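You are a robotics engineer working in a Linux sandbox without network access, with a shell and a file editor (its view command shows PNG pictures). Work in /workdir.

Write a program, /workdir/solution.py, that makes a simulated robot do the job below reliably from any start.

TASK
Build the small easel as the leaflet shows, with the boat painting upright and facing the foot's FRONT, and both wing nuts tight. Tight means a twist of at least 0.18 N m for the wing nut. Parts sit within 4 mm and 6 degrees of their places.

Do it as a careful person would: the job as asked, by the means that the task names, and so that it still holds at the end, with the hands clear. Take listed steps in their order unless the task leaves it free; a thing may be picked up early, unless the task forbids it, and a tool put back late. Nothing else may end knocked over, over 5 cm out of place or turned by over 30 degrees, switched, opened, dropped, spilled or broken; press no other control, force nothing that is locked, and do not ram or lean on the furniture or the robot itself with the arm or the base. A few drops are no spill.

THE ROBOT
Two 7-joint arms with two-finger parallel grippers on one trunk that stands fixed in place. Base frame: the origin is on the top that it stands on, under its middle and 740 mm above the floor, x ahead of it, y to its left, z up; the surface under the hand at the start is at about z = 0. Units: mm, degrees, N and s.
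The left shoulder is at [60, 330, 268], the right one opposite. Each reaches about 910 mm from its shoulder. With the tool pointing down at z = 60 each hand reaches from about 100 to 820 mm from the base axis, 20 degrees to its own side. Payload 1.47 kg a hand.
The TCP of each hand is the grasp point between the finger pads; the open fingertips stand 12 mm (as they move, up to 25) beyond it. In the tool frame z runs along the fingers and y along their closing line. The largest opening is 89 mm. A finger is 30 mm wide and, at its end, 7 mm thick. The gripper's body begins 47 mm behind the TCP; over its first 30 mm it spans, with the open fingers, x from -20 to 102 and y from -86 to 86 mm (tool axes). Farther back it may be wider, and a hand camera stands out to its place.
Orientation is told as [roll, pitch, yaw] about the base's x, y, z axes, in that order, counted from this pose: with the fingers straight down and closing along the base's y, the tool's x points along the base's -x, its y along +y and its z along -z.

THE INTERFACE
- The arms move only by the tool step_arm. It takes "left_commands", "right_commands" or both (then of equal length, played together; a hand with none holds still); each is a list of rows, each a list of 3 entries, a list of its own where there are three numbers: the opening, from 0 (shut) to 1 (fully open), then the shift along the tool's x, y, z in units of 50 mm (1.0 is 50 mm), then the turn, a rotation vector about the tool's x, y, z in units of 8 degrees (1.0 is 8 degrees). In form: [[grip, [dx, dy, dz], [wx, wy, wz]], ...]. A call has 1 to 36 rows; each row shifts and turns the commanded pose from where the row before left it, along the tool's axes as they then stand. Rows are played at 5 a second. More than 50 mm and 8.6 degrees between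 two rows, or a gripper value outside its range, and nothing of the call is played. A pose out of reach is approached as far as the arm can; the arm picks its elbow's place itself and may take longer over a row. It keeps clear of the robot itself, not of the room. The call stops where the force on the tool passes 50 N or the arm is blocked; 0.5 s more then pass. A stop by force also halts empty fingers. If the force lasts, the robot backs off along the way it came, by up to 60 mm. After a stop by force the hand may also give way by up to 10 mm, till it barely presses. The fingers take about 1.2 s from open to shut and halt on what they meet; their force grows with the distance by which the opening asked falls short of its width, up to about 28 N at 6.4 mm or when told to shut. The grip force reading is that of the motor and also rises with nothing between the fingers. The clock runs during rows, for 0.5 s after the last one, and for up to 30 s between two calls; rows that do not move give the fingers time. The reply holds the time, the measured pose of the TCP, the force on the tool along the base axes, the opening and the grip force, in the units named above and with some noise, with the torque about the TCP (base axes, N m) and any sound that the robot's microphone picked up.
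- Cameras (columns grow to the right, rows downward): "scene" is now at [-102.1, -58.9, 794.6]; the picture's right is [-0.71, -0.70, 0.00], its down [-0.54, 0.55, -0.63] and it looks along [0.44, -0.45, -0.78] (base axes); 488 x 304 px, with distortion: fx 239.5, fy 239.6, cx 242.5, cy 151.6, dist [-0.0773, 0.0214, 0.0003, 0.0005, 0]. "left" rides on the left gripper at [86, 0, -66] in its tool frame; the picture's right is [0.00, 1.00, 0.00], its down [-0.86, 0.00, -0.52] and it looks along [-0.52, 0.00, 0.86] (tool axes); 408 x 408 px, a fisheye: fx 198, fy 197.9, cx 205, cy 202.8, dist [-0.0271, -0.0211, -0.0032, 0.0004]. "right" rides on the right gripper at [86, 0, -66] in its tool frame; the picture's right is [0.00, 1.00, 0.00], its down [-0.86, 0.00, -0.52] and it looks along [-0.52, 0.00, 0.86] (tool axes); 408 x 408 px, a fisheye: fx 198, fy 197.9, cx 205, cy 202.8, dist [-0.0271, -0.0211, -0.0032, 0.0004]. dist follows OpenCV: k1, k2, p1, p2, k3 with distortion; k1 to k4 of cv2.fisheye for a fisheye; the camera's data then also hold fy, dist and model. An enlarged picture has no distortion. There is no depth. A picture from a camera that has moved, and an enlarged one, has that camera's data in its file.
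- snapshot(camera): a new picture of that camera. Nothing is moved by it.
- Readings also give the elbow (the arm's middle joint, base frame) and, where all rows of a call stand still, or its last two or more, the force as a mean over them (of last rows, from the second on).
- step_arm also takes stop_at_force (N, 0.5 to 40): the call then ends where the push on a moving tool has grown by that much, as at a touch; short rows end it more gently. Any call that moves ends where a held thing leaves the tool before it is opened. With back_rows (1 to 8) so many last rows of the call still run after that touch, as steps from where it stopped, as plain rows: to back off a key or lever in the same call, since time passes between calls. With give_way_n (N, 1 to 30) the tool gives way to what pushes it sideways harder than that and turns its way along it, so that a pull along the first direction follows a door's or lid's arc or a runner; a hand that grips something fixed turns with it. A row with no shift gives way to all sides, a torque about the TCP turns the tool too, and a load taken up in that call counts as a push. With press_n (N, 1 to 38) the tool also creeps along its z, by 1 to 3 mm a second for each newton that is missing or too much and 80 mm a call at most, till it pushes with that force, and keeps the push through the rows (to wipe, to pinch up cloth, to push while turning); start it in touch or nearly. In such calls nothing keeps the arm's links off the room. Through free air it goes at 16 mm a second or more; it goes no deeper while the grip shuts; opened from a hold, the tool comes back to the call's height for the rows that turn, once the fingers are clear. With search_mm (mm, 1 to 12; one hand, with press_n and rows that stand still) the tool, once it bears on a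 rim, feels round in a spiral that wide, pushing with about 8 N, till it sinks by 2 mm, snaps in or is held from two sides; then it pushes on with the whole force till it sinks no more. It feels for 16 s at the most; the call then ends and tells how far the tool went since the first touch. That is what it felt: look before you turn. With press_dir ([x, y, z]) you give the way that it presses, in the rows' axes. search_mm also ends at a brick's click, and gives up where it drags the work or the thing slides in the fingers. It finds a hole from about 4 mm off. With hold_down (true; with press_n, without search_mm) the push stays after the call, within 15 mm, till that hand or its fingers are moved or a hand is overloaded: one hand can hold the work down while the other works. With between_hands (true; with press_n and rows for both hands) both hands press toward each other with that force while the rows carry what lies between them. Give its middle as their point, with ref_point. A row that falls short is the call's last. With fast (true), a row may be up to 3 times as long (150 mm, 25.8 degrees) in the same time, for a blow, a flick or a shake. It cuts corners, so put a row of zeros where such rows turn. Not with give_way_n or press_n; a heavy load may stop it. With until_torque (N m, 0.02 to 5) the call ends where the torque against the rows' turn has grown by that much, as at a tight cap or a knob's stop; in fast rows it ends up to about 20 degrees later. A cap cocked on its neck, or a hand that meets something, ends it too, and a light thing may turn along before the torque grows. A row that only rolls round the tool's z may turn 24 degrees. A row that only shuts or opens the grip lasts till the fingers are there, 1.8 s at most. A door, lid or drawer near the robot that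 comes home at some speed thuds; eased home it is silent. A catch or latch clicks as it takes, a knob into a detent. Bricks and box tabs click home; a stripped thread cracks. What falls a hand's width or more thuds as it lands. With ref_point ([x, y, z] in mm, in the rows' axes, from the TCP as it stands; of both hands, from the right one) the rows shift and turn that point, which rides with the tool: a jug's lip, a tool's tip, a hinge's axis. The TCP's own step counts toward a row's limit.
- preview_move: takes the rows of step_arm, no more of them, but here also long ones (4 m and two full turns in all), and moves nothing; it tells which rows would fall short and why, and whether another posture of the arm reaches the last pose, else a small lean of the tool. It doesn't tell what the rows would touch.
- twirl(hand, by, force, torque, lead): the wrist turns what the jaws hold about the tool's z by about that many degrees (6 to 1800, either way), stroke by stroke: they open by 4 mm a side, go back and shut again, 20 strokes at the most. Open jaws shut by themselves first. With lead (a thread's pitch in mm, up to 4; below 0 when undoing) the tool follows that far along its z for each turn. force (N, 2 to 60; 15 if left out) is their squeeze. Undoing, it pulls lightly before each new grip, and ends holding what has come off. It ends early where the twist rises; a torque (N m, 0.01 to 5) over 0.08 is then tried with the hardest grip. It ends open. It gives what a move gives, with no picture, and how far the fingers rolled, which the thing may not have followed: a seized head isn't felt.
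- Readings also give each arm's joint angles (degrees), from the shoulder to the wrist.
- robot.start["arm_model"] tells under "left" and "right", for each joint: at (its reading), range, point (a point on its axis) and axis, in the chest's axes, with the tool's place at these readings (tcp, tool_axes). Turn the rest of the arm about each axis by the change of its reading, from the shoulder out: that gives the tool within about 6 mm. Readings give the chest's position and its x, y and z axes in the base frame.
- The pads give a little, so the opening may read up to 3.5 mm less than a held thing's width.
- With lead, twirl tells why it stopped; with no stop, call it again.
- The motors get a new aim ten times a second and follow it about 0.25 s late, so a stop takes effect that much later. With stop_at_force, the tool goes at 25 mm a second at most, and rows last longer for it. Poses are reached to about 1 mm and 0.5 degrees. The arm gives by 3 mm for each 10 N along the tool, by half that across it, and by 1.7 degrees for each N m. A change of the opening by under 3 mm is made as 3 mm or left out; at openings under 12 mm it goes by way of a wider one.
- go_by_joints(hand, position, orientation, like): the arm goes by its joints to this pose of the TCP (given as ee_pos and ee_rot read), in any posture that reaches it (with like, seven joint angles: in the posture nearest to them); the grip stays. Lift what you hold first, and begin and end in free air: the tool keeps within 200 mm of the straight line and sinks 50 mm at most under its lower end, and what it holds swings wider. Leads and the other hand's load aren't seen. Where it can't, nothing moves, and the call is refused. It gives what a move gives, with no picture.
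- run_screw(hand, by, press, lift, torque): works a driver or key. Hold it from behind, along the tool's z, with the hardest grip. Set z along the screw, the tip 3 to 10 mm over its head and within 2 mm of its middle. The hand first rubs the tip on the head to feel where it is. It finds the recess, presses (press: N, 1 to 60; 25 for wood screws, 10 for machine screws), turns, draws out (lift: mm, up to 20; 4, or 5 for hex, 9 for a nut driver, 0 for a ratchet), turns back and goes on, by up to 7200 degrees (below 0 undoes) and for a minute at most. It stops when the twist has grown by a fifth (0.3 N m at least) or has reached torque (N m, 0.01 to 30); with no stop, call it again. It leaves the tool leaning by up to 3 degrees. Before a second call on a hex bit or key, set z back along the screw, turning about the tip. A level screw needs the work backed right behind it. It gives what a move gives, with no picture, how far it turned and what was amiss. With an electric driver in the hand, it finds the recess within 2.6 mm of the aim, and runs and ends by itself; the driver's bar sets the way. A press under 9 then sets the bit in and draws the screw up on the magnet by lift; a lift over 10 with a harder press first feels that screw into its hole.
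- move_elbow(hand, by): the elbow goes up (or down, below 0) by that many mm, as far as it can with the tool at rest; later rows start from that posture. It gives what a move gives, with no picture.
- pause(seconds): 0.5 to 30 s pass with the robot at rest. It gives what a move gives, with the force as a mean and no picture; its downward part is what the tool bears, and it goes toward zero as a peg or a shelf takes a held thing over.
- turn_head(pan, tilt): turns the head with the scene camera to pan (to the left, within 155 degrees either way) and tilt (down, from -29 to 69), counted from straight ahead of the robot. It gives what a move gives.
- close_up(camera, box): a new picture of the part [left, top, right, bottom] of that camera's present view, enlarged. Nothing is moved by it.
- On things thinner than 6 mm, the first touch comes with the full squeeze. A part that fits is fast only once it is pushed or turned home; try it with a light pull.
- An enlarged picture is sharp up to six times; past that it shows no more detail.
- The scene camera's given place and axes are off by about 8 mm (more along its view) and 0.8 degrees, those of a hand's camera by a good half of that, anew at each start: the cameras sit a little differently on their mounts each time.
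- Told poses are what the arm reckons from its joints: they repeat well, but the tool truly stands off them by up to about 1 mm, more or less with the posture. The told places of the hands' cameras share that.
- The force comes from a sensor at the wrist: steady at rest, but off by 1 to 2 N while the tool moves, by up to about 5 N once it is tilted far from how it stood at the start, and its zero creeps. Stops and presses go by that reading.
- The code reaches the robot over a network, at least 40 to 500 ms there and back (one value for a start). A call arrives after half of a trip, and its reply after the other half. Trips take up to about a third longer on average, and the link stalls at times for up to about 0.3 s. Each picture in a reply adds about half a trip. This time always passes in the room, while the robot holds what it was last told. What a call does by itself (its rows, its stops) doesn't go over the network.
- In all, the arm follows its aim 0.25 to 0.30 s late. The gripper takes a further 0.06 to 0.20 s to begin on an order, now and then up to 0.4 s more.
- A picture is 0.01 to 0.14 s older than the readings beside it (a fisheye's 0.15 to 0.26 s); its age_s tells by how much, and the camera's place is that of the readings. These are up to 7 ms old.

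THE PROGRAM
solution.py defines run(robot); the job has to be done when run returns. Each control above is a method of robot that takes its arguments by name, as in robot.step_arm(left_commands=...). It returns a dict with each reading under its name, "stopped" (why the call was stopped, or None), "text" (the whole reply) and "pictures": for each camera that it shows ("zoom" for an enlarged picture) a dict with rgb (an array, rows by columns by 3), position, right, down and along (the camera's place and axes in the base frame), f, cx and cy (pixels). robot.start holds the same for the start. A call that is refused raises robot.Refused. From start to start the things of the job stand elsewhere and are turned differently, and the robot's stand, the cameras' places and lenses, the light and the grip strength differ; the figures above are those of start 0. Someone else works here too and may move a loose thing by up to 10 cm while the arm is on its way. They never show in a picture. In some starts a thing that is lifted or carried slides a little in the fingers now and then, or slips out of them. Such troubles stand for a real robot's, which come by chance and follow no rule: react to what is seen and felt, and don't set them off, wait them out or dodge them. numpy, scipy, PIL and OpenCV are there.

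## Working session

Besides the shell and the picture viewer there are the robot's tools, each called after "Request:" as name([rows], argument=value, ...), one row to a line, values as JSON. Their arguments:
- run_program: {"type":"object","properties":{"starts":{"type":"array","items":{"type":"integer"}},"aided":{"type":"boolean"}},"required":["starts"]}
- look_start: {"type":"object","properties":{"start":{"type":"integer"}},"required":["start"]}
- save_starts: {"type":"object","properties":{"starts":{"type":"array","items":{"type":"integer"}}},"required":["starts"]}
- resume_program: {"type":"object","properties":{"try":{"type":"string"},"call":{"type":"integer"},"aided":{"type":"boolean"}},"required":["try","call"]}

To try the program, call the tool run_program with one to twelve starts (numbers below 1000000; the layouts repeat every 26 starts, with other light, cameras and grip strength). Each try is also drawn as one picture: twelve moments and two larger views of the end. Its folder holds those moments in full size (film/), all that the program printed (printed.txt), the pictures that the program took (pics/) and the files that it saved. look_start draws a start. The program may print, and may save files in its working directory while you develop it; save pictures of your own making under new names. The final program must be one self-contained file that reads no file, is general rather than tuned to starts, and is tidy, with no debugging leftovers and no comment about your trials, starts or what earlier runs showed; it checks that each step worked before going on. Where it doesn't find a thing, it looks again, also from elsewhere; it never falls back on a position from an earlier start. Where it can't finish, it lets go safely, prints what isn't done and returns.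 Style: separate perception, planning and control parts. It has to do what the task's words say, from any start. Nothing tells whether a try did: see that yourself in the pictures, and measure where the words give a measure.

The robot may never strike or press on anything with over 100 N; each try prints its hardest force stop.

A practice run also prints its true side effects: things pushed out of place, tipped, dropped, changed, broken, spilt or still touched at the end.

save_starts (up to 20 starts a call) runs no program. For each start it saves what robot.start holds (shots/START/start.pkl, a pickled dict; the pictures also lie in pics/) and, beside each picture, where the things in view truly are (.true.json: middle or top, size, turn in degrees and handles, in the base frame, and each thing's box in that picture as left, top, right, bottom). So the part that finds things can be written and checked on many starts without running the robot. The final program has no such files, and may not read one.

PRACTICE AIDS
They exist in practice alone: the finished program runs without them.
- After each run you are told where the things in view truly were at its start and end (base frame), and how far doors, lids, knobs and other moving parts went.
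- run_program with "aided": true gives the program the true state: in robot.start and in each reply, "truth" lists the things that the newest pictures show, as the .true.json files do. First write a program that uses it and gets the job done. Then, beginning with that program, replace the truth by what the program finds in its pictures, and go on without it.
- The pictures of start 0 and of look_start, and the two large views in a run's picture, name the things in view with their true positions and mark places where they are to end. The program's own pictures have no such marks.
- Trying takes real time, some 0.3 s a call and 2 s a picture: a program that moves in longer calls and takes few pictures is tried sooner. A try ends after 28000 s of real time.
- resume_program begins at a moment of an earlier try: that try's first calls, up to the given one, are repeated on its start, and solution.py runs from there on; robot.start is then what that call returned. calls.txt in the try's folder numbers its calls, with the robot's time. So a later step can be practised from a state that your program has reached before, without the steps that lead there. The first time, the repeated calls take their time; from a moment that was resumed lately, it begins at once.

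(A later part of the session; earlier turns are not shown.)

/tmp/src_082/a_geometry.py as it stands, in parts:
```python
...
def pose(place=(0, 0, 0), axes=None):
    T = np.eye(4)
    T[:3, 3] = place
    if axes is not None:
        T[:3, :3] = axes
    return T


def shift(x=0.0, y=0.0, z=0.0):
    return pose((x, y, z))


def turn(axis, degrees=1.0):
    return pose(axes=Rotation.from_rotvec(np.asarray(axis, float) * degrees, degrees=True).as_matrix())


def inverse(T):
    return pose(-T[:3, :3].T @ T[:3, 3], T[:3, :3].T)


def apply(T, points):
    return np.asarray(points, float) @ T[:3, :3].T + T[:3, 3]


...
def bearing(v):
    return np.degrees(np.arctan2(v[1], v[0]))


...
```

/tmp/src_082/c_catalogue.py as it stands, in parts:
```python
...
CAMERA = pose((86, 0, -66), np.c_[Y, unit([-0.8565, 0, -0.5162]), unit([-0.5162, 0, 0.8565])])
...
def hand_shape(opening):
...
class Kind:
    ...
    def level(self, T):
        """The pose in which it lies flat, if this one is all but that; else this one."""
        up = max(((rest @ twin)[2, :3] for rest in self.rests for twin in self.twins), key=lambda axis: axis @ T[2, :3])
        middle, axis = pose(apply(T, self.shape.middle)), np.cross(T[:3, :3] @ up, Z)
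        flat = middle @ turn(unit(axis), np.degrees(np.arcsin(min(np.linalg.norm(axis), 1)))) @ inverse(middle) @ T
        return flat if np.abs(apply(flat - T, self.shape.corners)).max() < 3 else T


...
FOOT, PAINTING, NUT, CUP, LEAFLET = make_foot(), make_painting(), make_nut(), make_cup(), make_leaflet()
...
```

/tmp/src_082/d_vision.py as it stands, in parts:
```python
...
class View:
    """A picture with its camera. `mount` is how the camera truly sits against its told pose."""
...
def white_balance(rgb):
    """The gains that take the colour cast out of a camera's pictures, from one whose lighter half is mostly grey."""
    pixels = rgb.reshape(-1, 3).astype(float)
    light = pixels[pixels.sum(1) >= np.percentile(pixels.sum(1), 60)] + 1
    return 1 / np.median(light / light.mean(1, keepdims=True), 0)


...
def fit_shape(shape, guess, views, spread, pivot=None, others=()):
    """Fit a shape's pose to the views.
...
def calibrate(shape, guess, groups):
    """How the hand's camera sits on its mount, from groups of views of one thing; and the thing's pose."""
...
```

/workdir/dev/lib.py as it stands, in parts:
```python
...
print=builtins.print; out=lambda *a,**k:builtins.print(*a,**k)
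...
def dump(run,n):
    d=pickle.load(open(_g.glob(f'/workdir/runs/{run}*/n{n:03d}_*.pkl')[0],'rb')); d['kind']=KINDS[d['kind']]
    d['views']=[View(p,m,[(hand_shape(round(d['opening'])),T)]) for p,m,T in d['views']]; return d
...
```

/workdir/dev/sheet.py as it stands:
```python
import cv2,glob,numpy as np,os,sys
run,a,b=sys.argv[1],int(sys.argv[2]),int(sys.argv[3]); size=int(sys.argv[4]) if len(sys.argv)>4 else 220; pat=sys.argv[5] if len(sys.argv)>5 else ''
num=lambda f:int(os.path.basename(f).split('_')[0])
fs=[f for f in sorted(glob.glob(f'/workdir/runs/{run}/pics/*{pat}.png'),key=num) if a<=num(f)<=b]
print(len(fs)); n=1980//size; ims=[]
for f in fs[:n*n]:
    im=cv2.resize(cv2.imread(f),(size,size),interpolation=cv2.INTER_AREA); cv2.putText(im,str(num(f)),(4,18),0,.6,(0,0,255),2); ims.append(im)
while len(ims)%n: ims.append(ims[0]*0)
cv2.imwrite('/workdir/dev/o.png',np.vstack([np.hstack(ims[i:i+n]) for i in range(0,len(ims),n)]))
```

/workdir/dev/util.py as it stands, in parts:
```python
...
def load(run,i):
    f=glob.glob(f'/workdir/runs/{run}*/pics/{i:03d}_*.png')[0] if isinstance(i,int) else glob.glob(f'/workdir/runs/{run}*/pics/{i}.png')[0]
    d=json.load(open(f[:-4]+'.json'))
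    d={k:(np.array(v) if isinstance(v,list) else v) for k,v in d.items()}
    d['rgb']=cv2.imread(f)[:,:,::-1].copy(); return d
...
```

View /workdir/dev/o.png

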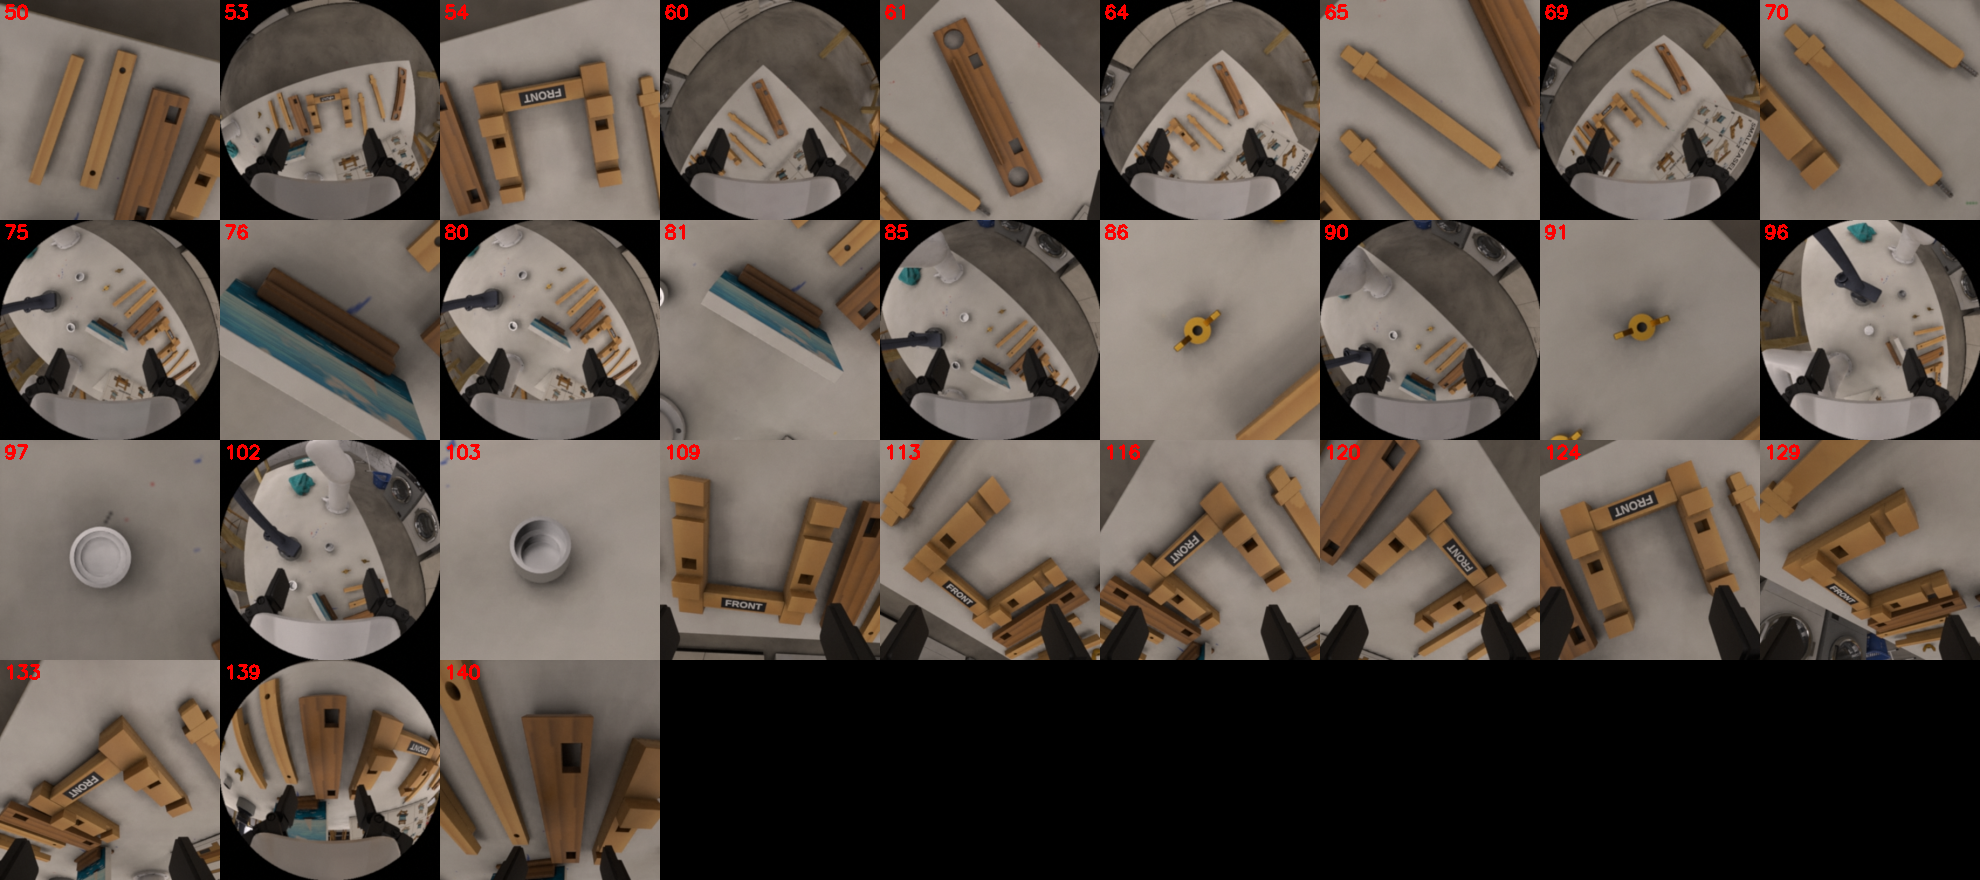

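```bash
cd /workdir/dev; python sheet.py 082_start285 205 470 220
```

```text
68
```

View /workdir/dev/o.png

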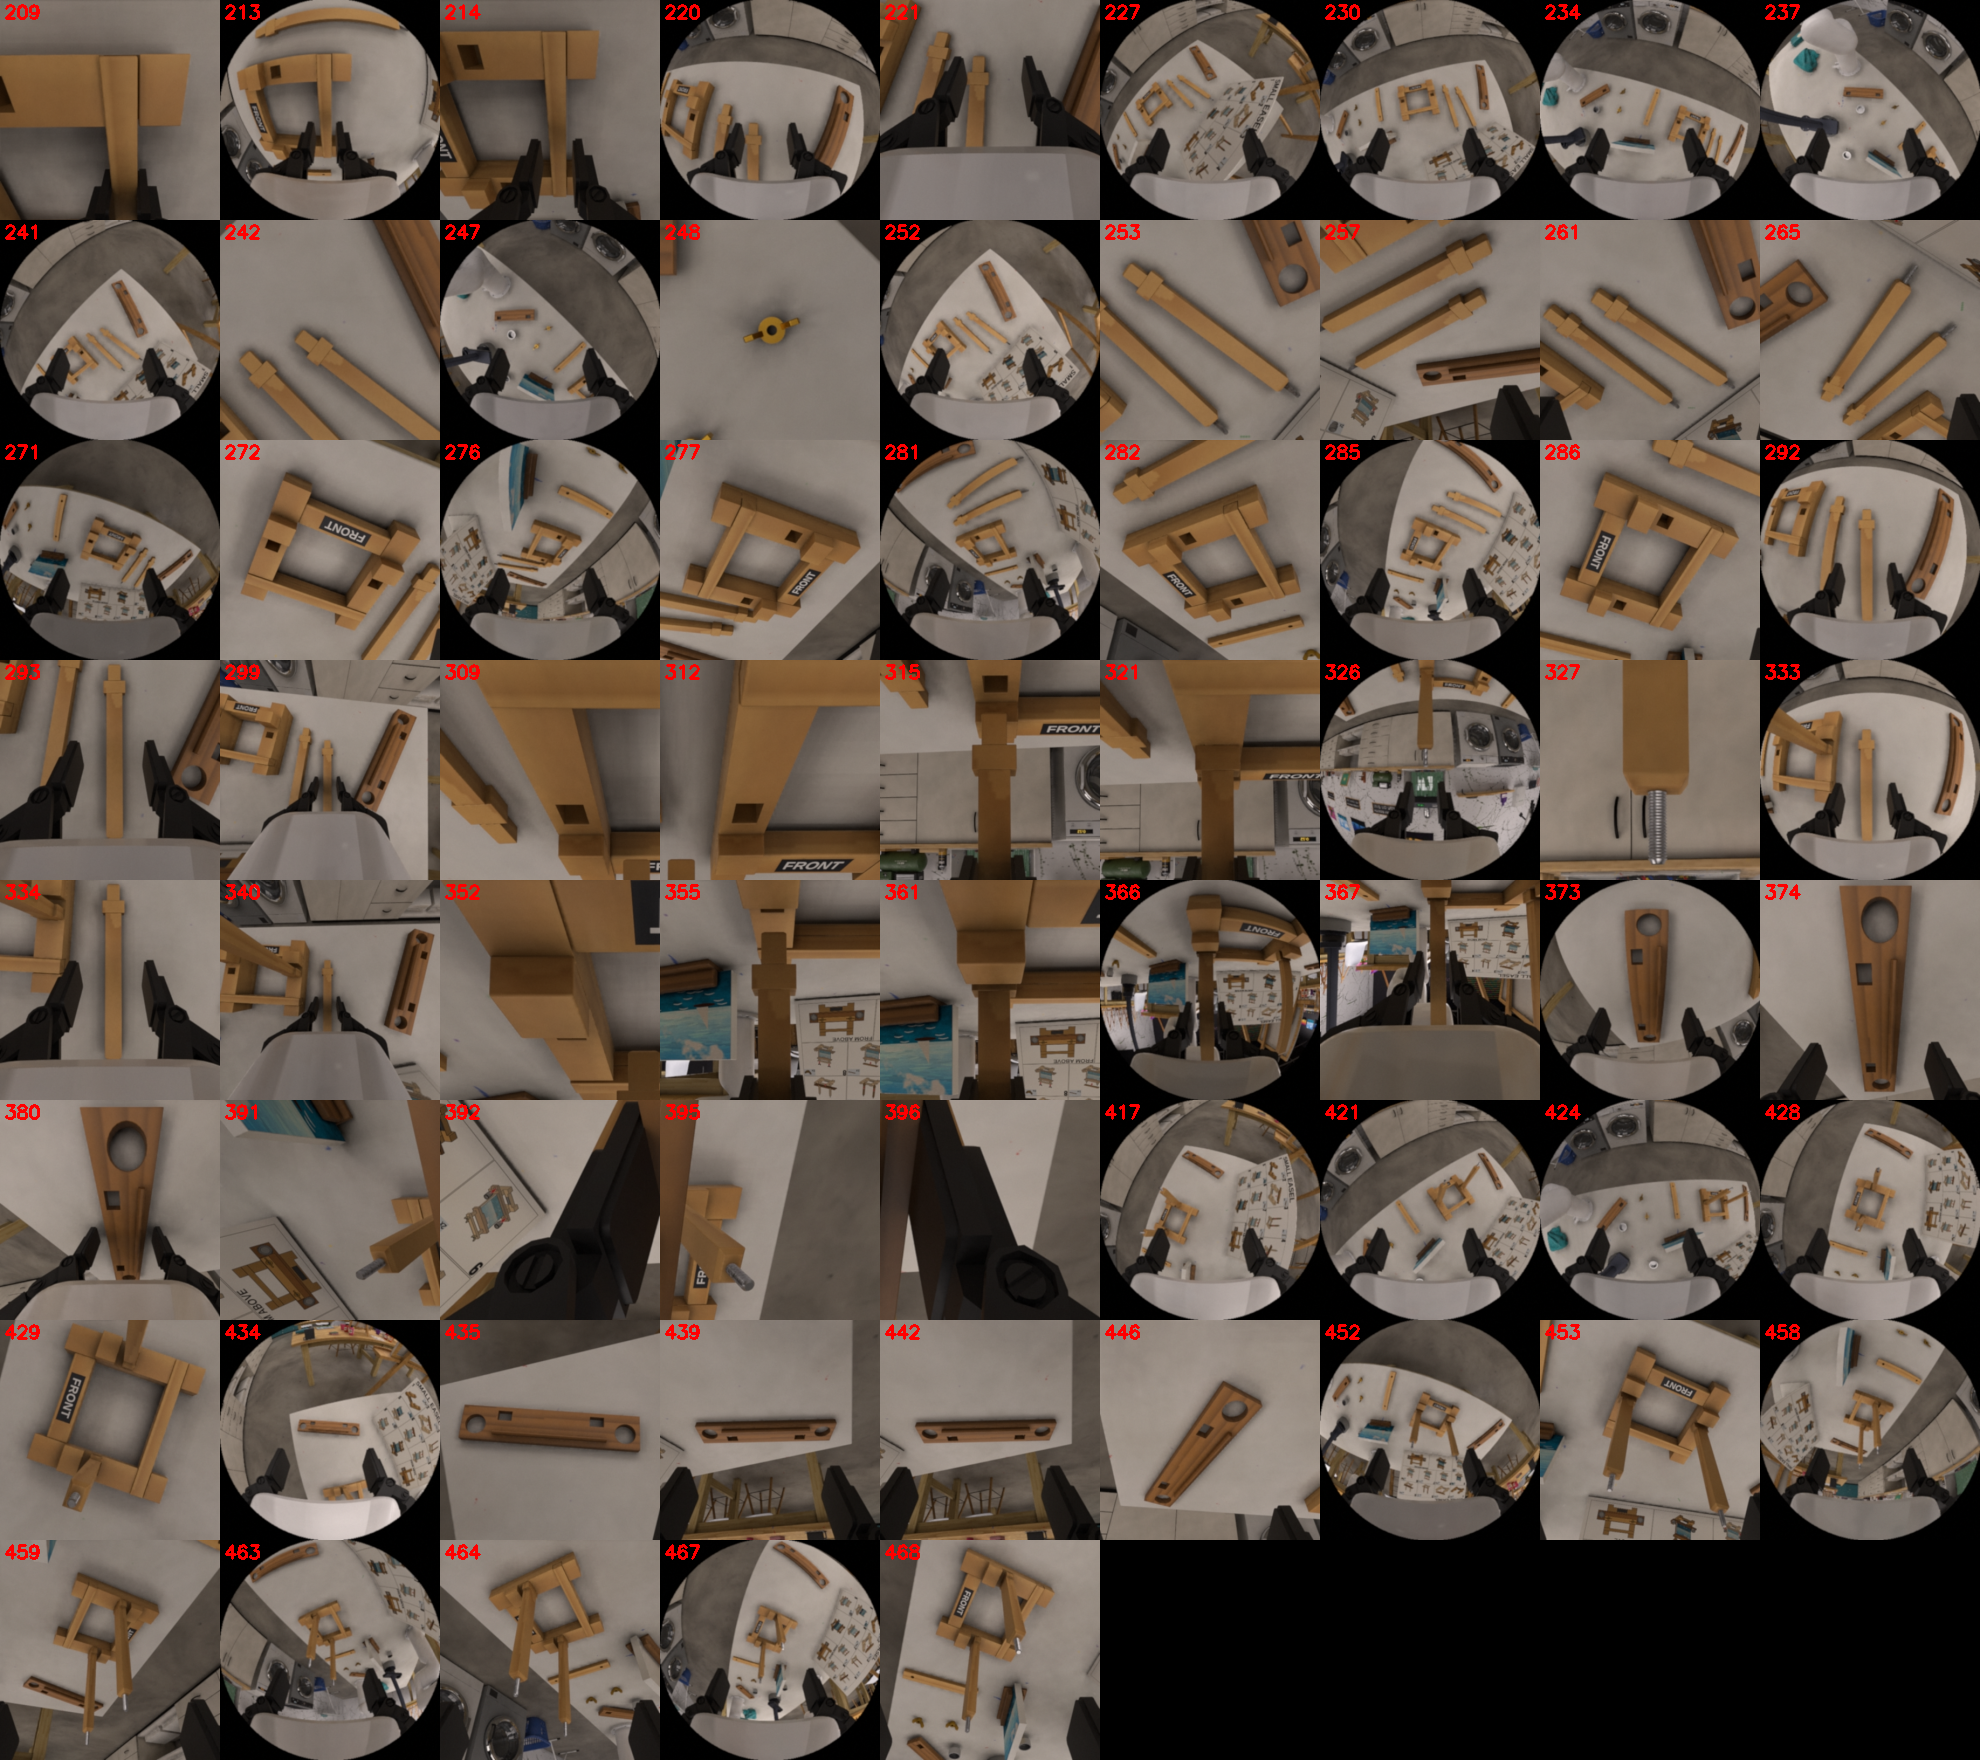

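```bash
cd /workdir/dev; cat lib.py; cat > x10.py <<'E'
exec(open('lib.py').read())
run='082_start285'
gains=white_balance(load(run,'000_right')['rgb'])
def V(n,m=None):
    p=load(run,n); p['rgb']=np.uint8(np.clip(p['rgb']*gains+.5,0,255))
    v=View(p,m)
    w=View(load(run,n-1)) if _g.glob(f'/workdir/runs/{run}*/pics/{n-1:03d}_right.png') and 'zoom' in _g.glob(f'/workdir/runs/{run}*/pics/{n:03d}_*.png')[0] else v
    v.blockers=[(hand_shape(89),w.told@inverse(CAMERA))] if w.picture.get('model')=='fisheye' else []
    return v
if __name__=='__main__':
  best=None
  cal=(109,113,116,120,124,129,133)
  for yaw in (130,130+180):
    for dx,dy in itertools.product((-5,5),(-5,5)):
      f=fit_shape(FOOT.shape,shift(511+dx,-196+dy,0)@turn(Z,yaw),[V(n) for n in cal[:5]],[7,7,5,.6,.6,2])
      print(yaw,f.support,f.pose[:3,3])
      if best is None or f.support>best.support: best=f
  mount,T=calibrate(FOOT.shape,FOOT.level(best.pose),[[V(n)] for n in cal])
  print(T, apply(T,FOOT.shape.middle))
  pickle.dump((mount,T),open('/tmp/m285.pkl','wb'))
  for ns in ((272,277,282,286),(326,),(333,),(340,),(352,),(355,),(361,),(366,),(417,421),(429,),(453,459,464,468)):
    fits=[fit_shape(FOOT.shape,shift(dx,dy,0)@T,[V(n,mount) for n in ns],[4,4,.5,.15,.15,2],pose(apply(T,FOOT.shape.middle))) for dx,dy in ((0,0),(7,-7),(15,-14))]
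    print(ns,[(round(f.support,2),f.points,(apply(f.pose,FOOT.shape.middle)[:2]).round(1).tolist(),round(bearing(f.pose[:3,0]),1)) for f in fits])
E
python x10.py; sed -n 300,375p ../runs/082_start285/calls.txt | tr '\n' ';'; cat src/h_control.py
```

```text
import glob as _g
for _f in sorted(_g.glob('/workdir/dev/src/*.py')): exec(compile(open(_f).read(),_f,'exec'))
exec(open('/workdir/dev/aid.py').read())
print=builtins.print; out=lambda *a,**k:builtins.print(*a,**k)
from util import *
import pickle,time
from layouts import truth
def dump(run,n):
    d=pickle.load(open(_g.glob(f'/workdir/runs/{run}*/n{n:03d}_*.pkl')[0],'rb')); d['kind']=KINDS[d['kind']]
    d['views']=[View(p,m,[(hand_shape(round(d['opening'])),T)]) for p,m,T in d['views']]; return d
def start(s): return pickle.load(open(f'/workdir/shots/{s}/start.pkl','rb'))
def worst(pl,tools,bulk,without):
    b=bulk.at(tools); out=[]
    for t in pl.scene:
        if t in without: continue
        g=b.gaps(t.kind.shape.boxes.at(t.pose,t.doubt)); out.append((round(g.min(),1),t.kind.name,int(g.argmin()%len(bulk.radii))))
    for o,n in((pl.trunk,'trunk'),(TABLE,'table')): g=b.gaps(o); out.append((round(g.min(),1),n,int(g.argmin()%len(bulk.radii))))
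    return [(float(a),b,c) for a,b,c in sorted(out)[:2]]
def planner(scene,s=0):
    ch=Chain(start(s),'right'); pl=Planner(ch,trunk_boxes(ch,Chain(start(s),'left')),scene); pl.extend_ground(); return pl
def setup(s):
    scene=Scene(things_of(truth(s)))
    for t in scene: t.doubt=5 if t.kind is LEAFLET else 1
    return scene,planner(scene,s)
def whypick(pl,th,grasps,n=8):
    ob=pl.obstacles([th]); k=0
    for g in sorted(grasps,key=lambda g:g.cost):
        tool=th.pose@g.tool
        if tool[2,2]>-.4: continue
        p=pl.picking(tool,ob,g.width); Q,ok=pl.chain.postures(tool)
        print('  pick %.1f'%g.cost,g.tool[:3,3].round(),'lean %.0f'%np.degrees(np.arcsin(tool[2,0])),p and round(p[2],1),worst(pl,line(raised(tool,55),tool),hand_boxes(g.width+6),[th]),Q[0,0].round(),ok[0,0],pl.arm_room(Q[0,:1],ob).round())
        k+=1
        if k>=n: break
def upto(s,n):
    scene,pl=setup(s); foot=scene.foot
    for kind in LEAFLET_STEPS[:n]:
        th=max(scene.loose(kind),key=lambda t:t.pose[2,2]); th.place=scene.free_places(kind)[0]; th.pose=foot.pose@th.place
    return scene,pl
def topview(scene,extra=(),k=.45,title=''):
    im=np.full((int(950*k),int(1300*k),3),255,np.uint8); P=lambda p:np.c_[(330-p[:,1])*k,(900-p[:,0])*k].astype(np.int32)
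    for r in(300,500,700): cv2.circle(im,tuple(P(np.array([[60,-330]]))[0].tolist()),int(r*k),(220,220,220))
    for t in scene:
        for s in t.kind.shape.solids: cv2.polylines(im,[cv2.convexHull(P(apply(t.pose,s)))],True,(0,0,0),1,cv2.LINE_AA)
    for b,c in extra:
        for F,h in zip(b.frames,b.halves): cv2.polylines(im,[cv2.convexHull(P(apply(F,box_corners(np.c_[-h,h]))))],True,c,1,cv2.LINE_AA)
    cv2.putText(im,title,(5,20),0,.6,(0,0,0)); return im
def ck(run,call=1e9):
    f=open(_g.glob(f'/workdir/runs/{run}*/ck.pkl')[0],'rb'); best=None
    while f.peek(1):
        c,d=pickle.load(f)
        if c<=call: best=d
    scene=Scene(Thing(KINDS[k],T,dd,None if p is None else KINDS[k].places[p]) for k,T,dd,p in best['things'])
    return scene,planner(scene),best
def surveys(): return sorted(_g.glob('/workdir/runs/04[12]_*/survey.pkl'),key=lambda f:int(f.split('start')[1].split('/')[0])%26)
def survey(f,calibrated=False):
    d=pickle.load(open(f,'rb')); m=d['mount'] if calibrated else None
    V=lambda l:[View(p,m,[(hand_shape(89),T)]) for p,T in l]
    d['start']=int(f.split('start')[1].split('/')[0])
    d['inner']=V(d['inner'][-4:]); d['outer']=V(d['outer']); d['close']=[(KINDS[k],T,V(l)) for k,T,l in d['close']]
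    d['things']=[Thing(KINDS[k],T) for k,T in d['things']]
    return d
def kept(run,call=None):
    fs=sorted(_g.glob(f'/workdir/runs/{run}*/k*_inspect.pkl')); f=fs[-1] if call is None else [f for f in fs if int(os.path.basename(f)[1:5])<=call][-1]
    d=pickle.load(open(f,'rb')); scene,pl,c=ck(run,d['call'])
    return scene,[View(p,m,[(hand_shape(round(d['opening'])),T)]) for p,m,T in d['views']]
130 0.5620971207563387 [ 511.19 -189.59   -4.02]
130 0.5631443298969072 [ 511.21 -189.57   -4.06]
130 0.5608079071766222 [ 511.24 -189.59   -4.06]
130 0.5625268586162441 [ 511.23 -189.56   -4.05]
310 0.3377568493150685 [ 511.46 -189.47   -4.16]
310 0.3343321917808219 [ 511.54 -189.36   -4.13]
310 0.3403253424657534 [ 511.56 -189.41   -4.12]
310 0.3386402753872633 [ 511.61 -189.34   -4.11]
calib 7 [ 5.6   0.76 -3.05 -0.31  0.2   0.2  -0.   -6.45  3.46  0.05 -0.02 -0.12] [0.3 0.3 0.4 0.3 1.  0.4 0.4] [np.float64(0.89), np.float64(0.93), np.float64(0.97), np.float64(0.96), np.float64(0.93), np.float64(0.9), np.float64(0.98)]
[[  -0.65   -0.76   -0.    511.19]
 [   0.76   -0.65   -0.   -196.03]
 [   0.     -0.      1.     -0.6 ]
 [   0.      0.      0.      1.  ]] [ 511.19 -196.05   21.4 ]
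(272, 277, 282, 286) [(np.float64(0.9), 2943, [513.4, -194.1], np.float64(130.9)), (np.float64(0.91), 2952, [513.4, -194.2], np.float64(130.9)), (np.float64(0.25), 999, [528.8, -211.8], np.float64(130.9))]
(326,) [(np.float64(0.8), 360, [513.3, -197.1], np.float64(130.4)), (np.float64(0.79), 362, [513.4, -197.3], np.float64(130.5)), (np.float64(0.81), 369, [513.7, -197.4], np.float64(130.7))]
(333,) [(np.float64(0.58), 463, [512.7, -194.2], np.float64(130.7)), (np.float64(0.58), 461, [512.8, -194.3], np.float64(130.7)), (np.float64(0.49), 401, [513.3, -195.2], np.float64(130.4))]
(340,) [(np.float64(0.66), 475, [512.4, -194.2], np.float64(130.6)), (np.float64(0.65), 466, [512.5, -194.3], np.float64(130.6)), (np.float64(0.31), 210, [532.7, -218.5], np.float64(130.7))]
(352,) [(np.float64(0.77), 193, [512.0, -194.0], np.float64(130.6)), (np.float64(0.76), 190, [512.0, -194.0], np.float64(130.6)), (np.float64(0.37), 65, [534.3, -217.2], np.float64(130.7))]
(355,) [(np.float64(0.76), 89, [512.6, -193.8], np.float64(130.7)), (np.float64(0.77), 90, [512.6, -193.8], np.float64(130.7)), (np.float64(0.31), 44, [527.9, -213.6], np.float64(132.4))]
(361,) [(np.float64(0.6), 112, [513.2, -193.6], np.float64(131.1)), (np.float64(0.51), 101, [509.8, -194.5], np.float64(129.1)), (np.float64(0.32), 59, [531.8, -211.2], np.float64(132.8))]
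(366,) [(np.float64(0.76), 501, [512.7, -193.5], np.float64(130.7)), (np.float64(0.76), 503, [512.7, -193.5], np.float64(130.7)), (np.float64(0.36), 253, [530.8, -212.9], np.float64(131.6))]
(417, 421) [(np.float64(0.4), 550, [507.9, -188.6], np.float64(131.1)), (np.float64(0.8), 1168, [527.5, -209.9], np.float64(131.0)), (np.float64(0.8), 1174, [527.9, -210.0], np.float64(130.9))]
(429,) [(np.float64(0.25), 213, [511.1, -193.9], np.float64(130.6)), (np.float64(0.76), 548, [525.9, -211.0], np.float64(130.8)), (np.float64(0.77), 552, [525.9, -211.0], np.float64(130.8))]
(453, 459, 464, 468) [(np.float64(0.31), 1121, [515.6, -197.4], np.float64(130.8)), (np.float64(0.77), 2474, [526.7, -210.3], np.float64(130.9)), (np.float64(0.77), 2485, [526.7, -210.3], np.float64(130.9))]
300 511.6 s pause;301 511.8 s close_up;302 513.8 s step_arm;303 515.0 s pause;304 516.6 s step_arm;305 520.2 s go_by_joints;306 522.2 s go_by_joints;307 523.6 s go_by_joints;308 525.0 s go_by_joints;309 526.0 s step_arm;310 527.4 s step_arm;311 528.7 s pause;312 528.9 s close_up;313 530.4 s step_arm;314 531.7 s pause;315 531.9 s close_up;316 533.1 s step_arm;317 534.3 s step_arm;318 535.6 s pause;319 538.0 s step_arm;320 539.3 s pause;321 539.5 s close_up;322 541.1 s step_arm;323 543.3 s step_arm;324 544.5 s pause;325 544.7 s snapshot;326 545.1 s close_up;327 547.3 s step_arm;328 549.8 s go_by_joints;329 552.5 s go_by_joints;330 554.3 s step_arm;331 555.5 s pause;332 555.7 s snapshot;333 556.1 s close_up;334 558.8 s step_arm;335 560.2 s step_arm;336 561.4 s pause;337 563.4 s step_arm;338 564.6 s pause;339 564.9 s close_up;340 567.6 s step_arm;341 568.9 s pause;342 570.5 s step_arm;343 572.9 s go_by_joints;344 575.0 s go_by_joints;345 577.3 s go_by_joints;346 579.6 s go_by_joints;347 581.5 s step_arm;348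 582.7 s pause;349 582.9 s close_up;350 583.3 s close_up;351 586.0 s step_arm;352 587.2 s pause;353 587.5 s close_up;354 587.8 s close_up;355 589.7 s step_arm;356 591.0 s pause;357 593.6 s go_by_joints;358 595.9 s go_by_joints;359 598.0 s go_by_joints;360 601.0 s go_by_joints;361 602.5 s step_arm;362 603.7 s pause;363 606.3 s step_arm;364 607.5 s pause;365 608.8 s step_arm;366 610.8 s step_arm;367 612.0 s step_arm;368 613.6 s step_arm;369 615.2 s go_by_joints;370 616.8 s go_by_joints;371 618.3 s go_by_joints;372 619.8 s go_by_joints;373 621.1 s pause;374 621.3 s snapshot;375 622.8 s go_by_joints;

# ======================================================================================
# Control, part 1: one arm, its jaws and its camera
# ======================================================================================

class Setback(Exception):
    """A move or a step did not go as it should."""


class Arm:
    ROWS_A_CALL = 36

    def __init__(self, robot, hand):
        self.robot, self.hand = robot, hand
        self.readings = robot.start
        self.chain = Chain(robot.start, hand)
        self.lens = View(robot.start['pictures'][hand])
        self.gains = white_balance(self.lens.rgb)
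        self.mount = np.eye(4)
        self.grip = 1.0
        self.at_rest = True
        self.aim = self.tool

    def _read(self, name):
        return np.array(self.readings[f'{self.hand}_{name}'], float)

    @property
    def tool(self):
        turned = Rotation.from_euler('xyz', self._read('ee_rot'), degrees=True).as_matrix()
        return pose(self._read('ee_pos'), turned @ TOOL_DOWN)

    @property
    def posture(self):
        return self._read('joint angles')

    @property
    def roll(self):
        return self.chain.roll(self.posture)

    @property
    def opening(self):
        return float(self._read('gripper_width'))

    @property
    def force(self):
        return self._read('contact_force')

    @property
    def torque(self):
        return self._read('ft_torque')

    def _move(self, control, **arguments):
        """Returns why the move was stopped, or None."""
        self.readings = control(**arguments)
        self.at_rest = False
        return self.readings['stopped']

    def rest(self):
        if not self.at_rest:
            self.readings = self.robot.pause(seconds=0.5)
            self.at_rest = True

    def row(self, motion=np.eye(4)):
        return [self.grip, (motion[:3, 3] / 50).tolist(), (rotation_vector(motion) / 8).tolist()]

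    def play(self, rows, **options):
        for first in range(0, len(rows), self.ROWS_A_CALL):
            commands = {f'{self.hand}_commands': rows[first:first + self.ROWS_A_CALL]}
            stopped = self._move(self.robot.step_arm, **commands, **options)
            if stopped:
                return stopped
        return None

    def follow(self, poses, **options):
        """Lead the tool through the poses, from the pose last aimed at, which is finer than the arm's steps."""
        poses = [self.aim] + list(poses)
        stopped = self.play([self.row(inverse(a) @ b) for a, b in zip(poses, poses[1:])], **options)
        self.aim = poses[-1]
        if stopped:
            way = np.vstack([line(a, b, 0.2) for a, b in zip(poses, poses[1:])])
            misses = np.linalg.norm((way - self.tool)[:, :3] * [30, 30, 30, 1], axis=(1, 2))
            self.aim = way[misses.argmin()] if misses.min() < 1.5 else self.tool
        return stopped

    def glide(self, goal, step=20.0, **options):
        """Move the tool in a straight line, `step` mm a row at most."""
        distance, angle = apart(self.aim, goal)
        count = int(max(distance / step, angle / 6)) + 1
        return self.follow([between(self.aim, goal, (k + 1) / count) for k in range(count)], **options)

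    def hold_at(self, goal):
        """Bring the tool to rest at a nearby pose in free air, as closely as the arm can."""
        for _ in range(3):
            if self.glide(goal, step=10):
                raise Setback('the hand met something')
            self.rest()
            distance, angle = apart(self.tool, goal)
            if distance < 1.0 and angle < 0.6:
                return
            print('resync', round(distance, 2), round(angle, 2))  # DEV
            self.aim = self.tool
        if distance > 2.5 or angle > 1.5:
            raise Setback('the arm falls short of its aim')

    def swing(self, posture):
        """Go by the joints, in pieces short enough for the way to be the planned one."""
        start = self.posture
        pieces = int(np.max(np.abs(posture - start) / [35, 30, 35, 35, 60, 50, 100])) + 1
        for first, last in itertools.pairwise(np.linspace(start, posture, pieces + 1)):
            tools = self.chain.forward(np.linspace(first, last, int(np.abs(last - first).max() / 2.5) + 2))[0]
            angles = Rotation.from_matrix(tools[-1, :3, :3] @ TOOL_DOWN).as_euler('xyz', degrees=True)
            before, self.aim = self.aim, tools[-1]
            try:
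                stopped = self._move(self.robot.go_by_joints, hand=self.hand, position=tools[-1, :3, 3].tolist(),
                                     orientation=angles.tolist(), like=last.tolist())
            except self.robot.Refused:
                print('REFUSED', first.round(), last.round())  # DEV
                self.aim = before
                stopped = self.follow(tools[1:])
            if stopped:
                self.aim = self.tool
                raise Setback(f'the arm was stopped on its way: {stopped}')

    def jaws(self, opening):
        self.grip = float(np.clip(opening / WIDEST, 0, 1))
        self.play([self.row()])

    def _view(self, picture):
        balanced = np.uint8(np.clip(picture['rgb'] * self.gains + 0.5, 0, 255))
        return View(dict(picture, rgb=balanced), self.mount, [(hand_shape(round(self.opening)), self.tool)])

    def snapshot(self):
        self.rest()
        return self._view(self.robot.snapshot(camera=self.hand)['pictures'][self.hand])

    def close_up(self, points, margin=8):
        """An enlarged picture of the part of the view where the points lie."""
        self.rest()
        pixels = self.lens.pixels(apply(inverse(self.tool @ CAMERA @ self.mount), points))
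        pixels = np.clip(pixels, 30, self.lens.size - 30)
        half = np.clip(np.ptp(pixels, axis=0).max() / 2 + margin, 30, 140)
        middle = np.clip((pixels.min(0) + pixels.max(0)) / 2, half + 8, self.lens.size - half - 8)
        frame = np.r_[middle - half, middle + half].round().astype(int).tolist()
        return self._view(self.robot.close_up(camera=self.hand, box=frame)['pictures']['zoom'])
```

```bash
cd /workdir/dev; cat src/g_planning.py | sed -n 1,330p
```

```text
# ======================================================================================
# Planning, part 2: free ways, grasps and places to look from
# ======================================================================================

TABLE = Boxes.of([box(-2000, 2000, -2000, 2000, -100, 0)])
# The room behind the leaflet, in its frame. The table ends there, and furniture may stand close by.
BACKSTAGE = Boxes.of([box(-800, 800, 220, 1200, 0, 1200)])
PARKED = np.array([-25.0, -30, 0, 105, 0, 105, -25])
HOVER = 55
SWIVELS = (0, 35, -35, 65, -65)
LIFT = 45
# The poses in which the left hand holds a long part by its end, to roll it over.
CLUTCHES = [pose((335, 55, 190), np.c_[Z, -X, -Y]) @ turn(Z, roll) for roll in range(0, 360, 90)]


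def raised(T, height):
    return shift(z=height) @ T


def line(A, B, step=8.0):
    """Poses along the straight way between two poses."""
    distance, angle = apart(A, B)
    return np.array([between(A, B, share) for share in np.linspace(0, 1, int(max(distance / step, angle / 4)) + 2)])


def trunk_boxes(working, idle):
    """What the working arm must not meet of the robot: its own pedestal, the head's mast and the parked arm."""
    pedestals = [box(x - 22, x + 22, y - 22, y + 22, 0, z + 20) for x, y, z in (working.shoulder, idle.shoulder)]
    parked = idle.links(PARKED) + hand_boxes(WIDEST).at(idle.forward(PARKED)[0])
    return Boxes.of(pedestals + [box(-10, 10, -10, 10, 0, 900)], radius=42) + parked.at(np.eye(4), 22)


def nearest_place(scene, kind, T):
    return min(scene.free_places(kind), key=lambda place: apart(scene.foot.pose @ place, T)[0])


def letting_go(kind, grasp, target):
    """The tool's pose for leaving a thing in the target pose.

    A wing nut that was taken from the side is left tipped on its rim, from where it falls upright.
    One that is rolled onto its side is let go a few mm up, where the fingers just clear the table.
    """
    tool = target @ grasp.tool
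    if kind is not NUT:
        return tool
    if target[2, 2] < 0.5:
        return raised(tool, np.clip(1 - apply(tool, hand_shape(grasp.width).corners)[:, 2].min(), 0, 5))
    rim = pose(target[:3, 3] + 8.5 * tool[:3, 2])
    return tool if tool[2, 2] < -0.4 else rim @ turn(np.cross(Z, tool[:3, 2]), 32) @ inverse(rim) @ tool


def tipping(seat, side):
    """The back rail's poses as it hangs tipped over its slots, dips an edge in, squares the foot and is righted."""
    edge = shift(y=8 * side, z=12)
    steps = np.vstack([(15, -2.2, 34), np.linspace((15, -2.2, 10), (15, 1.8, 10), 5),
                       np.linspace((12.5, 1.9, 10), (0, 2.4, 10), 6)])
    return np.array([seat @ shift(y=side * aside, z=height) @ edge @ turn(X, -side * tilt) @ inverse(edge)
                     for tilt, aside, height in steps])


@dataclass
class Transfer:
    """How to bring a thing to a target pose: the grasp, the jaws' opening round it, and the postures over both ends.

    Without an `entry` posture the thing is not lifted but pulled over the table.
    """

    thing: Thing
    target: np.ndarray
    grasp: Grasp
    opening: float
    hover: np.ndarray
    entry: np.ndarray
    cost: float


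@dataclass
class Outlook:
    """A part's turn in a rehearsal: a planner for the scene as it would be then, the part's double, and the cost."""

    planner: 'Planner'
    double: Thing
    cost: float

    def cost_from(self, T, moved=None):
        """The cost of building the part in if it, or another thing of the scene, lay in this pose."""
        scene = self.planner.scene
        moved = moved or self.double
        before = [thing.pose for thing in scene]
        scene.move(moved, T)
        transfer = self.planner.fitting(self.double)
        for thing, earlier in zip(scene, before):
            thing.pose = earlier
        return transfer.cost if transfer else np.inf


class Planner:
    """Plans for one arm among the things on the table."""

    SLACK = 14
    ROOM = 16
    FINGER_ROOM = 18
    BOX_MARGIN = 6
    AWKWARD = 8

    def __init__(self, chain, trunk, scene):
        self.chain, self.trunk, self.scene = chain, trunk, scene
        self.fog = Boxes.of([])
        self.known = {}
        self.shunned = []
        self.ground = np.vstack([ring(60, 0, *chain.shoulder[:2] * [1, side]) for side in (1, -1)])[:, :2]

    def among(self, scene):
        """A planner for the same arm at the same table, with other things on it."""
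        planner = Planner(self.chain, self.trunk, scene)
        planner.ground = self.ground
        return planner

    def extend_ground(self):
        """The table is sure to reach from the robot's pedestals to wherever a thing has been seen on it."""
        points = np.vstack([self.ground] + [thing.corners[:, :2] for thing in self.scene])
        self.ground = points[ConvexHull(points).vertices]

    def beyond(self, points):
        """How far the points lie outside the sure part of the table."""
        borders = ConvexHull(self.ground).equations
        return (points[..., :2] @ borders[:, :2].T + borders[:, 2]).max(-1)

    def expect_unknown(self, height):
        """Keep off everything up to this height, all round the arm's pedestal, for what may stand there unseen."""
        sides = [shift(*self.chain.shoulder[:2]) @ turn(Z, angle) for angle in range(0, 360, 90)]
        self.fog = Boxes.of([box(180, 2000, -2000, 2000, 0, height)] if height else []).at(sides)

    def things(self, without=()):
        """The boxes of the table, which comes first, and of the things."""
        wanted = [thing for thing in self.scene if thing not in without]
        return sum((thing.kind.shape.boxes.at(thing.pose, thing.doubt) for thing in wanted), TABLE)

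    def obstacles(self, without=()):
        return self.things(without) + self.fog

    def surroundings(self, obstacles):
        """The obstacles, and whatever else the hand has to keep off."""
        return obstacles + self.trunk + BACKSTAGE.at([leaflet.pose for leaflet in self.scene.of_kind(LEAFLET)])

    def tool_room(self, tools, bulk, obstacles):
        """The room that is left round `bulk`, boxes that ride with the tool, at each of the poses."""
        return bulk.at(tools).gaps(self.surroundings(obstacles)).reshape(-1, len(bulk.radii)).min(1)

    def arm_room(self, postures, obstacles):
        """The room round the arm's links in each of the postures."""
        count = len(np.atleast_2d(postures))
        return self.chain.links(postures).gaps(obstacles + self.trunk[1:]).reshape(-1, count).min(0)

    def strain(self, postures):
        """A cost that grows toward the joints' limits, the stretched arm and the folded wrist."""
        q = np.atleast_2d(postures)
        excess = [45 - self.chain.slack(q), 0.5 * (q[:, 3] - 150), 45 - q[:, 3], q[:, 5] - 105, -35 - q[:, 5],
                  0.5 * (np.abs(q[:, 4]) - 75), 0.6 * (22 - np.abs(q[:, 5])), 0.3 * np.abs(q[:, 2])]
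        return (np.maximum(excess, 0) / 8).sum(0)

    def allowed(self, postures):
        q = np.atleast_2d(postures)
        return (self.chain.slack(q) > self.SLACK) & (q[:, 3] > 30) & (q[:, 3] < 177) & (q[:, 1] > -80) & (q[:, 5] < 132)

    def can_follow(self, tools, posture, obstacles):
        """The postures in which the arm follows the poses from about this one, or None if it can't."""
        q, reached = self.chain.solve(tools, np.tile(posture, (len(tools), 1)))
        steady = np.abs(np.diff(q, axis=0)).max(initial=0) < 25
        possible = reached.all() and steady and self.allowed(q).all()
        return q if possible and self.arm_room(q, obstacles).min() > 0 else None

    def is_open(self, tools, posture, bulk, obstacles):
        """Whether the arm can follow the poses from about this posture, with a little room round the tool."""
        roomy = self.tool_room(tools, bulk, obstacles).min() > 3
        return roomy and self.can_follow(tools, posture, obstacles) is not None

    def posture_for(self, tools, obstacles):
        """The easiest posture at the first pose from which the arm can follow all of them, and its strain."""
        best = None, np.inf
        for swivel in SWIVELS:
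            options, reached = self.chain.postures(tools[0], swivel)
            ways = [self.can_follow(tools, posture, obstacles) for posture in options[reached]]
            best = min([best] + [(q[0], self.strain(q).max()) for q in ways if q is not None], key=lambda way: way[1])
            if best[1] < self.AWKWARD or not (swivel or reached.any()):
                break
        return best

    def escape(self, tool, bulk, obstacles, posture=None):
        """The end of a short straight way out into free room, or None.

        The way keeps a margin from each obstacle, or else comes no nearer to it than it starts.
        """
        around = self.surroundings(obstacles)
        gaps = around.gaps(bulk.at(tool))
        if gaps.min() >= self.ROOM:
            return tool
        back, inward = -tool[:3, 2], unit((self.chain.shoulder - tool[:3, 3]) * [1, 1, 0])
        sideways = [unit(Z * rise + side) for rise in (0.7, 0.1) for side in ring(1, 0, count=12)]
        narrow = [(direction, 1.5) for direction in [Z, back, unit(Z + inward)] + sideways]
        for direction, margin in [(Z, 5), (back, 5)] + narrow:
            tools = np.array([pose(direction * length) @ tool for length in range(0, 260, 5)])
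            free = np.argmax(self.tool_room(tools, bulk, obstacles) >= self.ROOM)
            swollen = replace(around, radii=around.radii + np.minimum(gaps - 0.5, margin))
            if free and bulk.at(tools[:free]).gaps(swollen).min() > 0:
                if posture is None:
                    return tools[free]
                first = 0 if self.allowed(posture)[0] else free
                if self.can_follow(tools[first:free + 1], posture, TABLE) is not None:
                    return tools[free]
        return None

    def _waypoints(self, posture):
        """Postures with the tool higher up, nearer to the shoulder or farther off, and to either side."""
        tool = self.chain.forward(posture)[0][0]
        reach = (tool[:3, 3] - self.chain.shoulder) * [1, 1, 0]
        steps = [*itertools.product((50, 110, 180, 260, 340), (0, 0.15, 0.35, -0.4), [0]),
                 *itertools.product((0, 120, 240), (0.03, 0.2), (-110, 110))]
        tools = np.array([pose(Z * rise - share * reach + aside * np.cross(Z, unit(reach))) @ tool
                          for rise, share, aside in steps])
        q, ok = self.chain.solve(tools, np.tile(posture, (len(tools), 1)))
        return q[ok & self.allowed(q)]

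    def route(self, start, goal, bulk, obstacles, laden):
        """Postures by way of which the arm gets from one posture to another, or None. A load is kept over the table."""
        nodes = np.vstack([start, goal, *map(self._waypoints, (start, goal, (start + goal) / 2))])
        tools = self.chain.forward(nodes)[0]
        places = tools[:, :3, 3]
        lengths = np.linalg.norm(nodes[:, None] - nodes, axis=2)
        lengths += 0.3 * np.linalg.norm(places[:, None] - places, axis=2) + 15
        if laden:
            halfway = self.chain.forward((nodes[:, None] + nodes).reshape(-1, 7) / 2)[0]
            halfway = halfway[:, :3, 3].reshape(len(nodes), -1, 3)
            outside = np.maximum(self.beyond(halfway), np.add.outer(*[self.beyond(places) / 2] * 2))
            lengths *= 1 + np.maximum(outside + 40, 0) / 40
        ends_room = self.tool_room(tools[:2], bulk, obstacles)

        def wanted(points):
            away = np.linalg.norm(points[:, None] - places[:2], axis=2)
            return np.minimum(np.minimum(ends_room - 1, 6) + 0.15 * away, self.ROOM).min(1)

        def free(a, b):
            count = int(np.abs(nodes[a] - nodes[b]) @ [12, 12, 6, 8, 4, 5, 2.5] / 22) + 3
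            q = np.linspace(nodes[a], nodes[b], count)
            passed = self.chain.forward(q)[0]
            return ((self.tool_room(passed, bulk, obstacles) >= wanted(passed[:, :3, 3])).all()
                    and self.arm_room(q, obstacles).min() > min(0, self.arm_room(start, obstacles)[0] - 1))

        cramped = self.tool_room(tools, bulk, obstacles) < wanted(places)
        lengths[cramped] = lengths[:, cramped] = np.inf
        checked = set()
        for _ in range(600):
            total, before = dijkstra(lengths, indices=0, return_predecessors=True)
            if not np.isfinite(total[1]):
                break
            path = [1]
            while path[0]:
                path.insert(0, before[path[0]])
            for a, b in sorted(zip(path, path[1:]), key=min):
                if (a, b) not in checked and not free(a, b):
                    lengths[a, b] = lengths[b, a] = np.inf
                    lengths[[a, b]] += 3
                    break
                checked.add((a, b))
            else:
                return nodes[path[1:]]
        return None

    def way(self, start, goal, bulk, obstacles, laden=False):
        """A whole way between two postures: a pose to leave by, postures to pass, and the last pose; or None."""
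        ends = []
        for posture in (start, goal):
            tool = self.chain.forward(posture)[0][0]
            clear = self.escape(tool, bulk, obstacles, posture)
            clear = tool if clear is None else clear
            ends.append((tool, clear, self.chain.solve(clear, posture)[0][0]))
        postures = self.route(ends[0][2], ends[1][2], bulk, obstacles, laden)
        return None if postures is None else (ends[0][1], postures, ends[1][0])

    def _once(self, method, tool, obstacles, *more):
        """The method's result for this tool pose among these obstacles, worked out only once."""
        surroundings = hash(obstacles.frames.tobytes() + obstacles.radii.tobytes())
        key = method.__name__, (tool.round(2) + 0).tobytes(), surroundings
            self.known[key] = method(tool, obstacles, *more)

    def picking(self, tool, obstacles, width):
        """The jaws' opening, the posture over the thing and a cost for taking hold in this pose; or None."""
        if tool[2, 2] > -0.4:
            return None
        if self.tool_room(tool, hand_boxes(width), obstacles)[0] < 0.5:
            return None
        way = line(raised(tool, HOVER), tool)
        for narrowness, spare in enumerate((22, 14, 9, 6)):
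            opening = min(width + spare, WIDEST)
            if self.tool_room(way, hand_boxes(opening), obstacles[1:]).min() > min(spare / 4, 3):
                posture, strain = self.posture_for(way, obstacles)
                return None if posture is None else (opening, posture, strain + narrowness + 12 * abs(tool[2, 1]))
        return None

    def placing(self, tool, obstacles, width, kind, target):
        """The posture over the target and a cost for letting go in this pose; None if it won't do."""
        opened = hand_boxes(min(width + 8, WIDEST))
        if self.tool_room(tool, opened, obstacles)[0] < 0.3:
            return None
        for_good = min(apart(self.scene.foot.pose @ place, target)[0] for place in kind.places) < 5
        if not for_good:
            way = line(raised(tool, HOVER), tool)
        else:
            above = raised(tool, kind.travel)
            way = np.vstack([line(kind.waiting(target) @ inverse(target) @ tool, above), line(above, tool)])
        room = self.tool_room(way, hand_boxes(width), obstacles[1:]).min()
        posture, strain = self.posture_for(way, obstacles) if room > 0.3 else (None, 0)
        bulk = hand_boxes(width) + kind.shape.boxes.at(inverse(tool) @ target)
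        if (posture is None or self.escape(tool, opened, obstacles + kind.shape.boxes.at(target)) is None
                or self.escape(way[0], bulk, obstacles, posture) is None):
            return None
        if kind is NUT and for_good:
            strain += abs(self.chain.roll(posture) + 90) / 15
        return posture, strain + max(0, 4 - room) / 4

    def is_cramped(self, thing, grasp, target):
        """Whether a hand that holds the thing so would surely meet something on the way down to the target."""
        tool = target @ grasp.tool
        way = line(raised(tool, thing.kind.travel), tool)
        return self.tool_room(way, hand_boxes(grasp.width), self.obstacles([thing])).min() < -self.BOX_MARGIN
```

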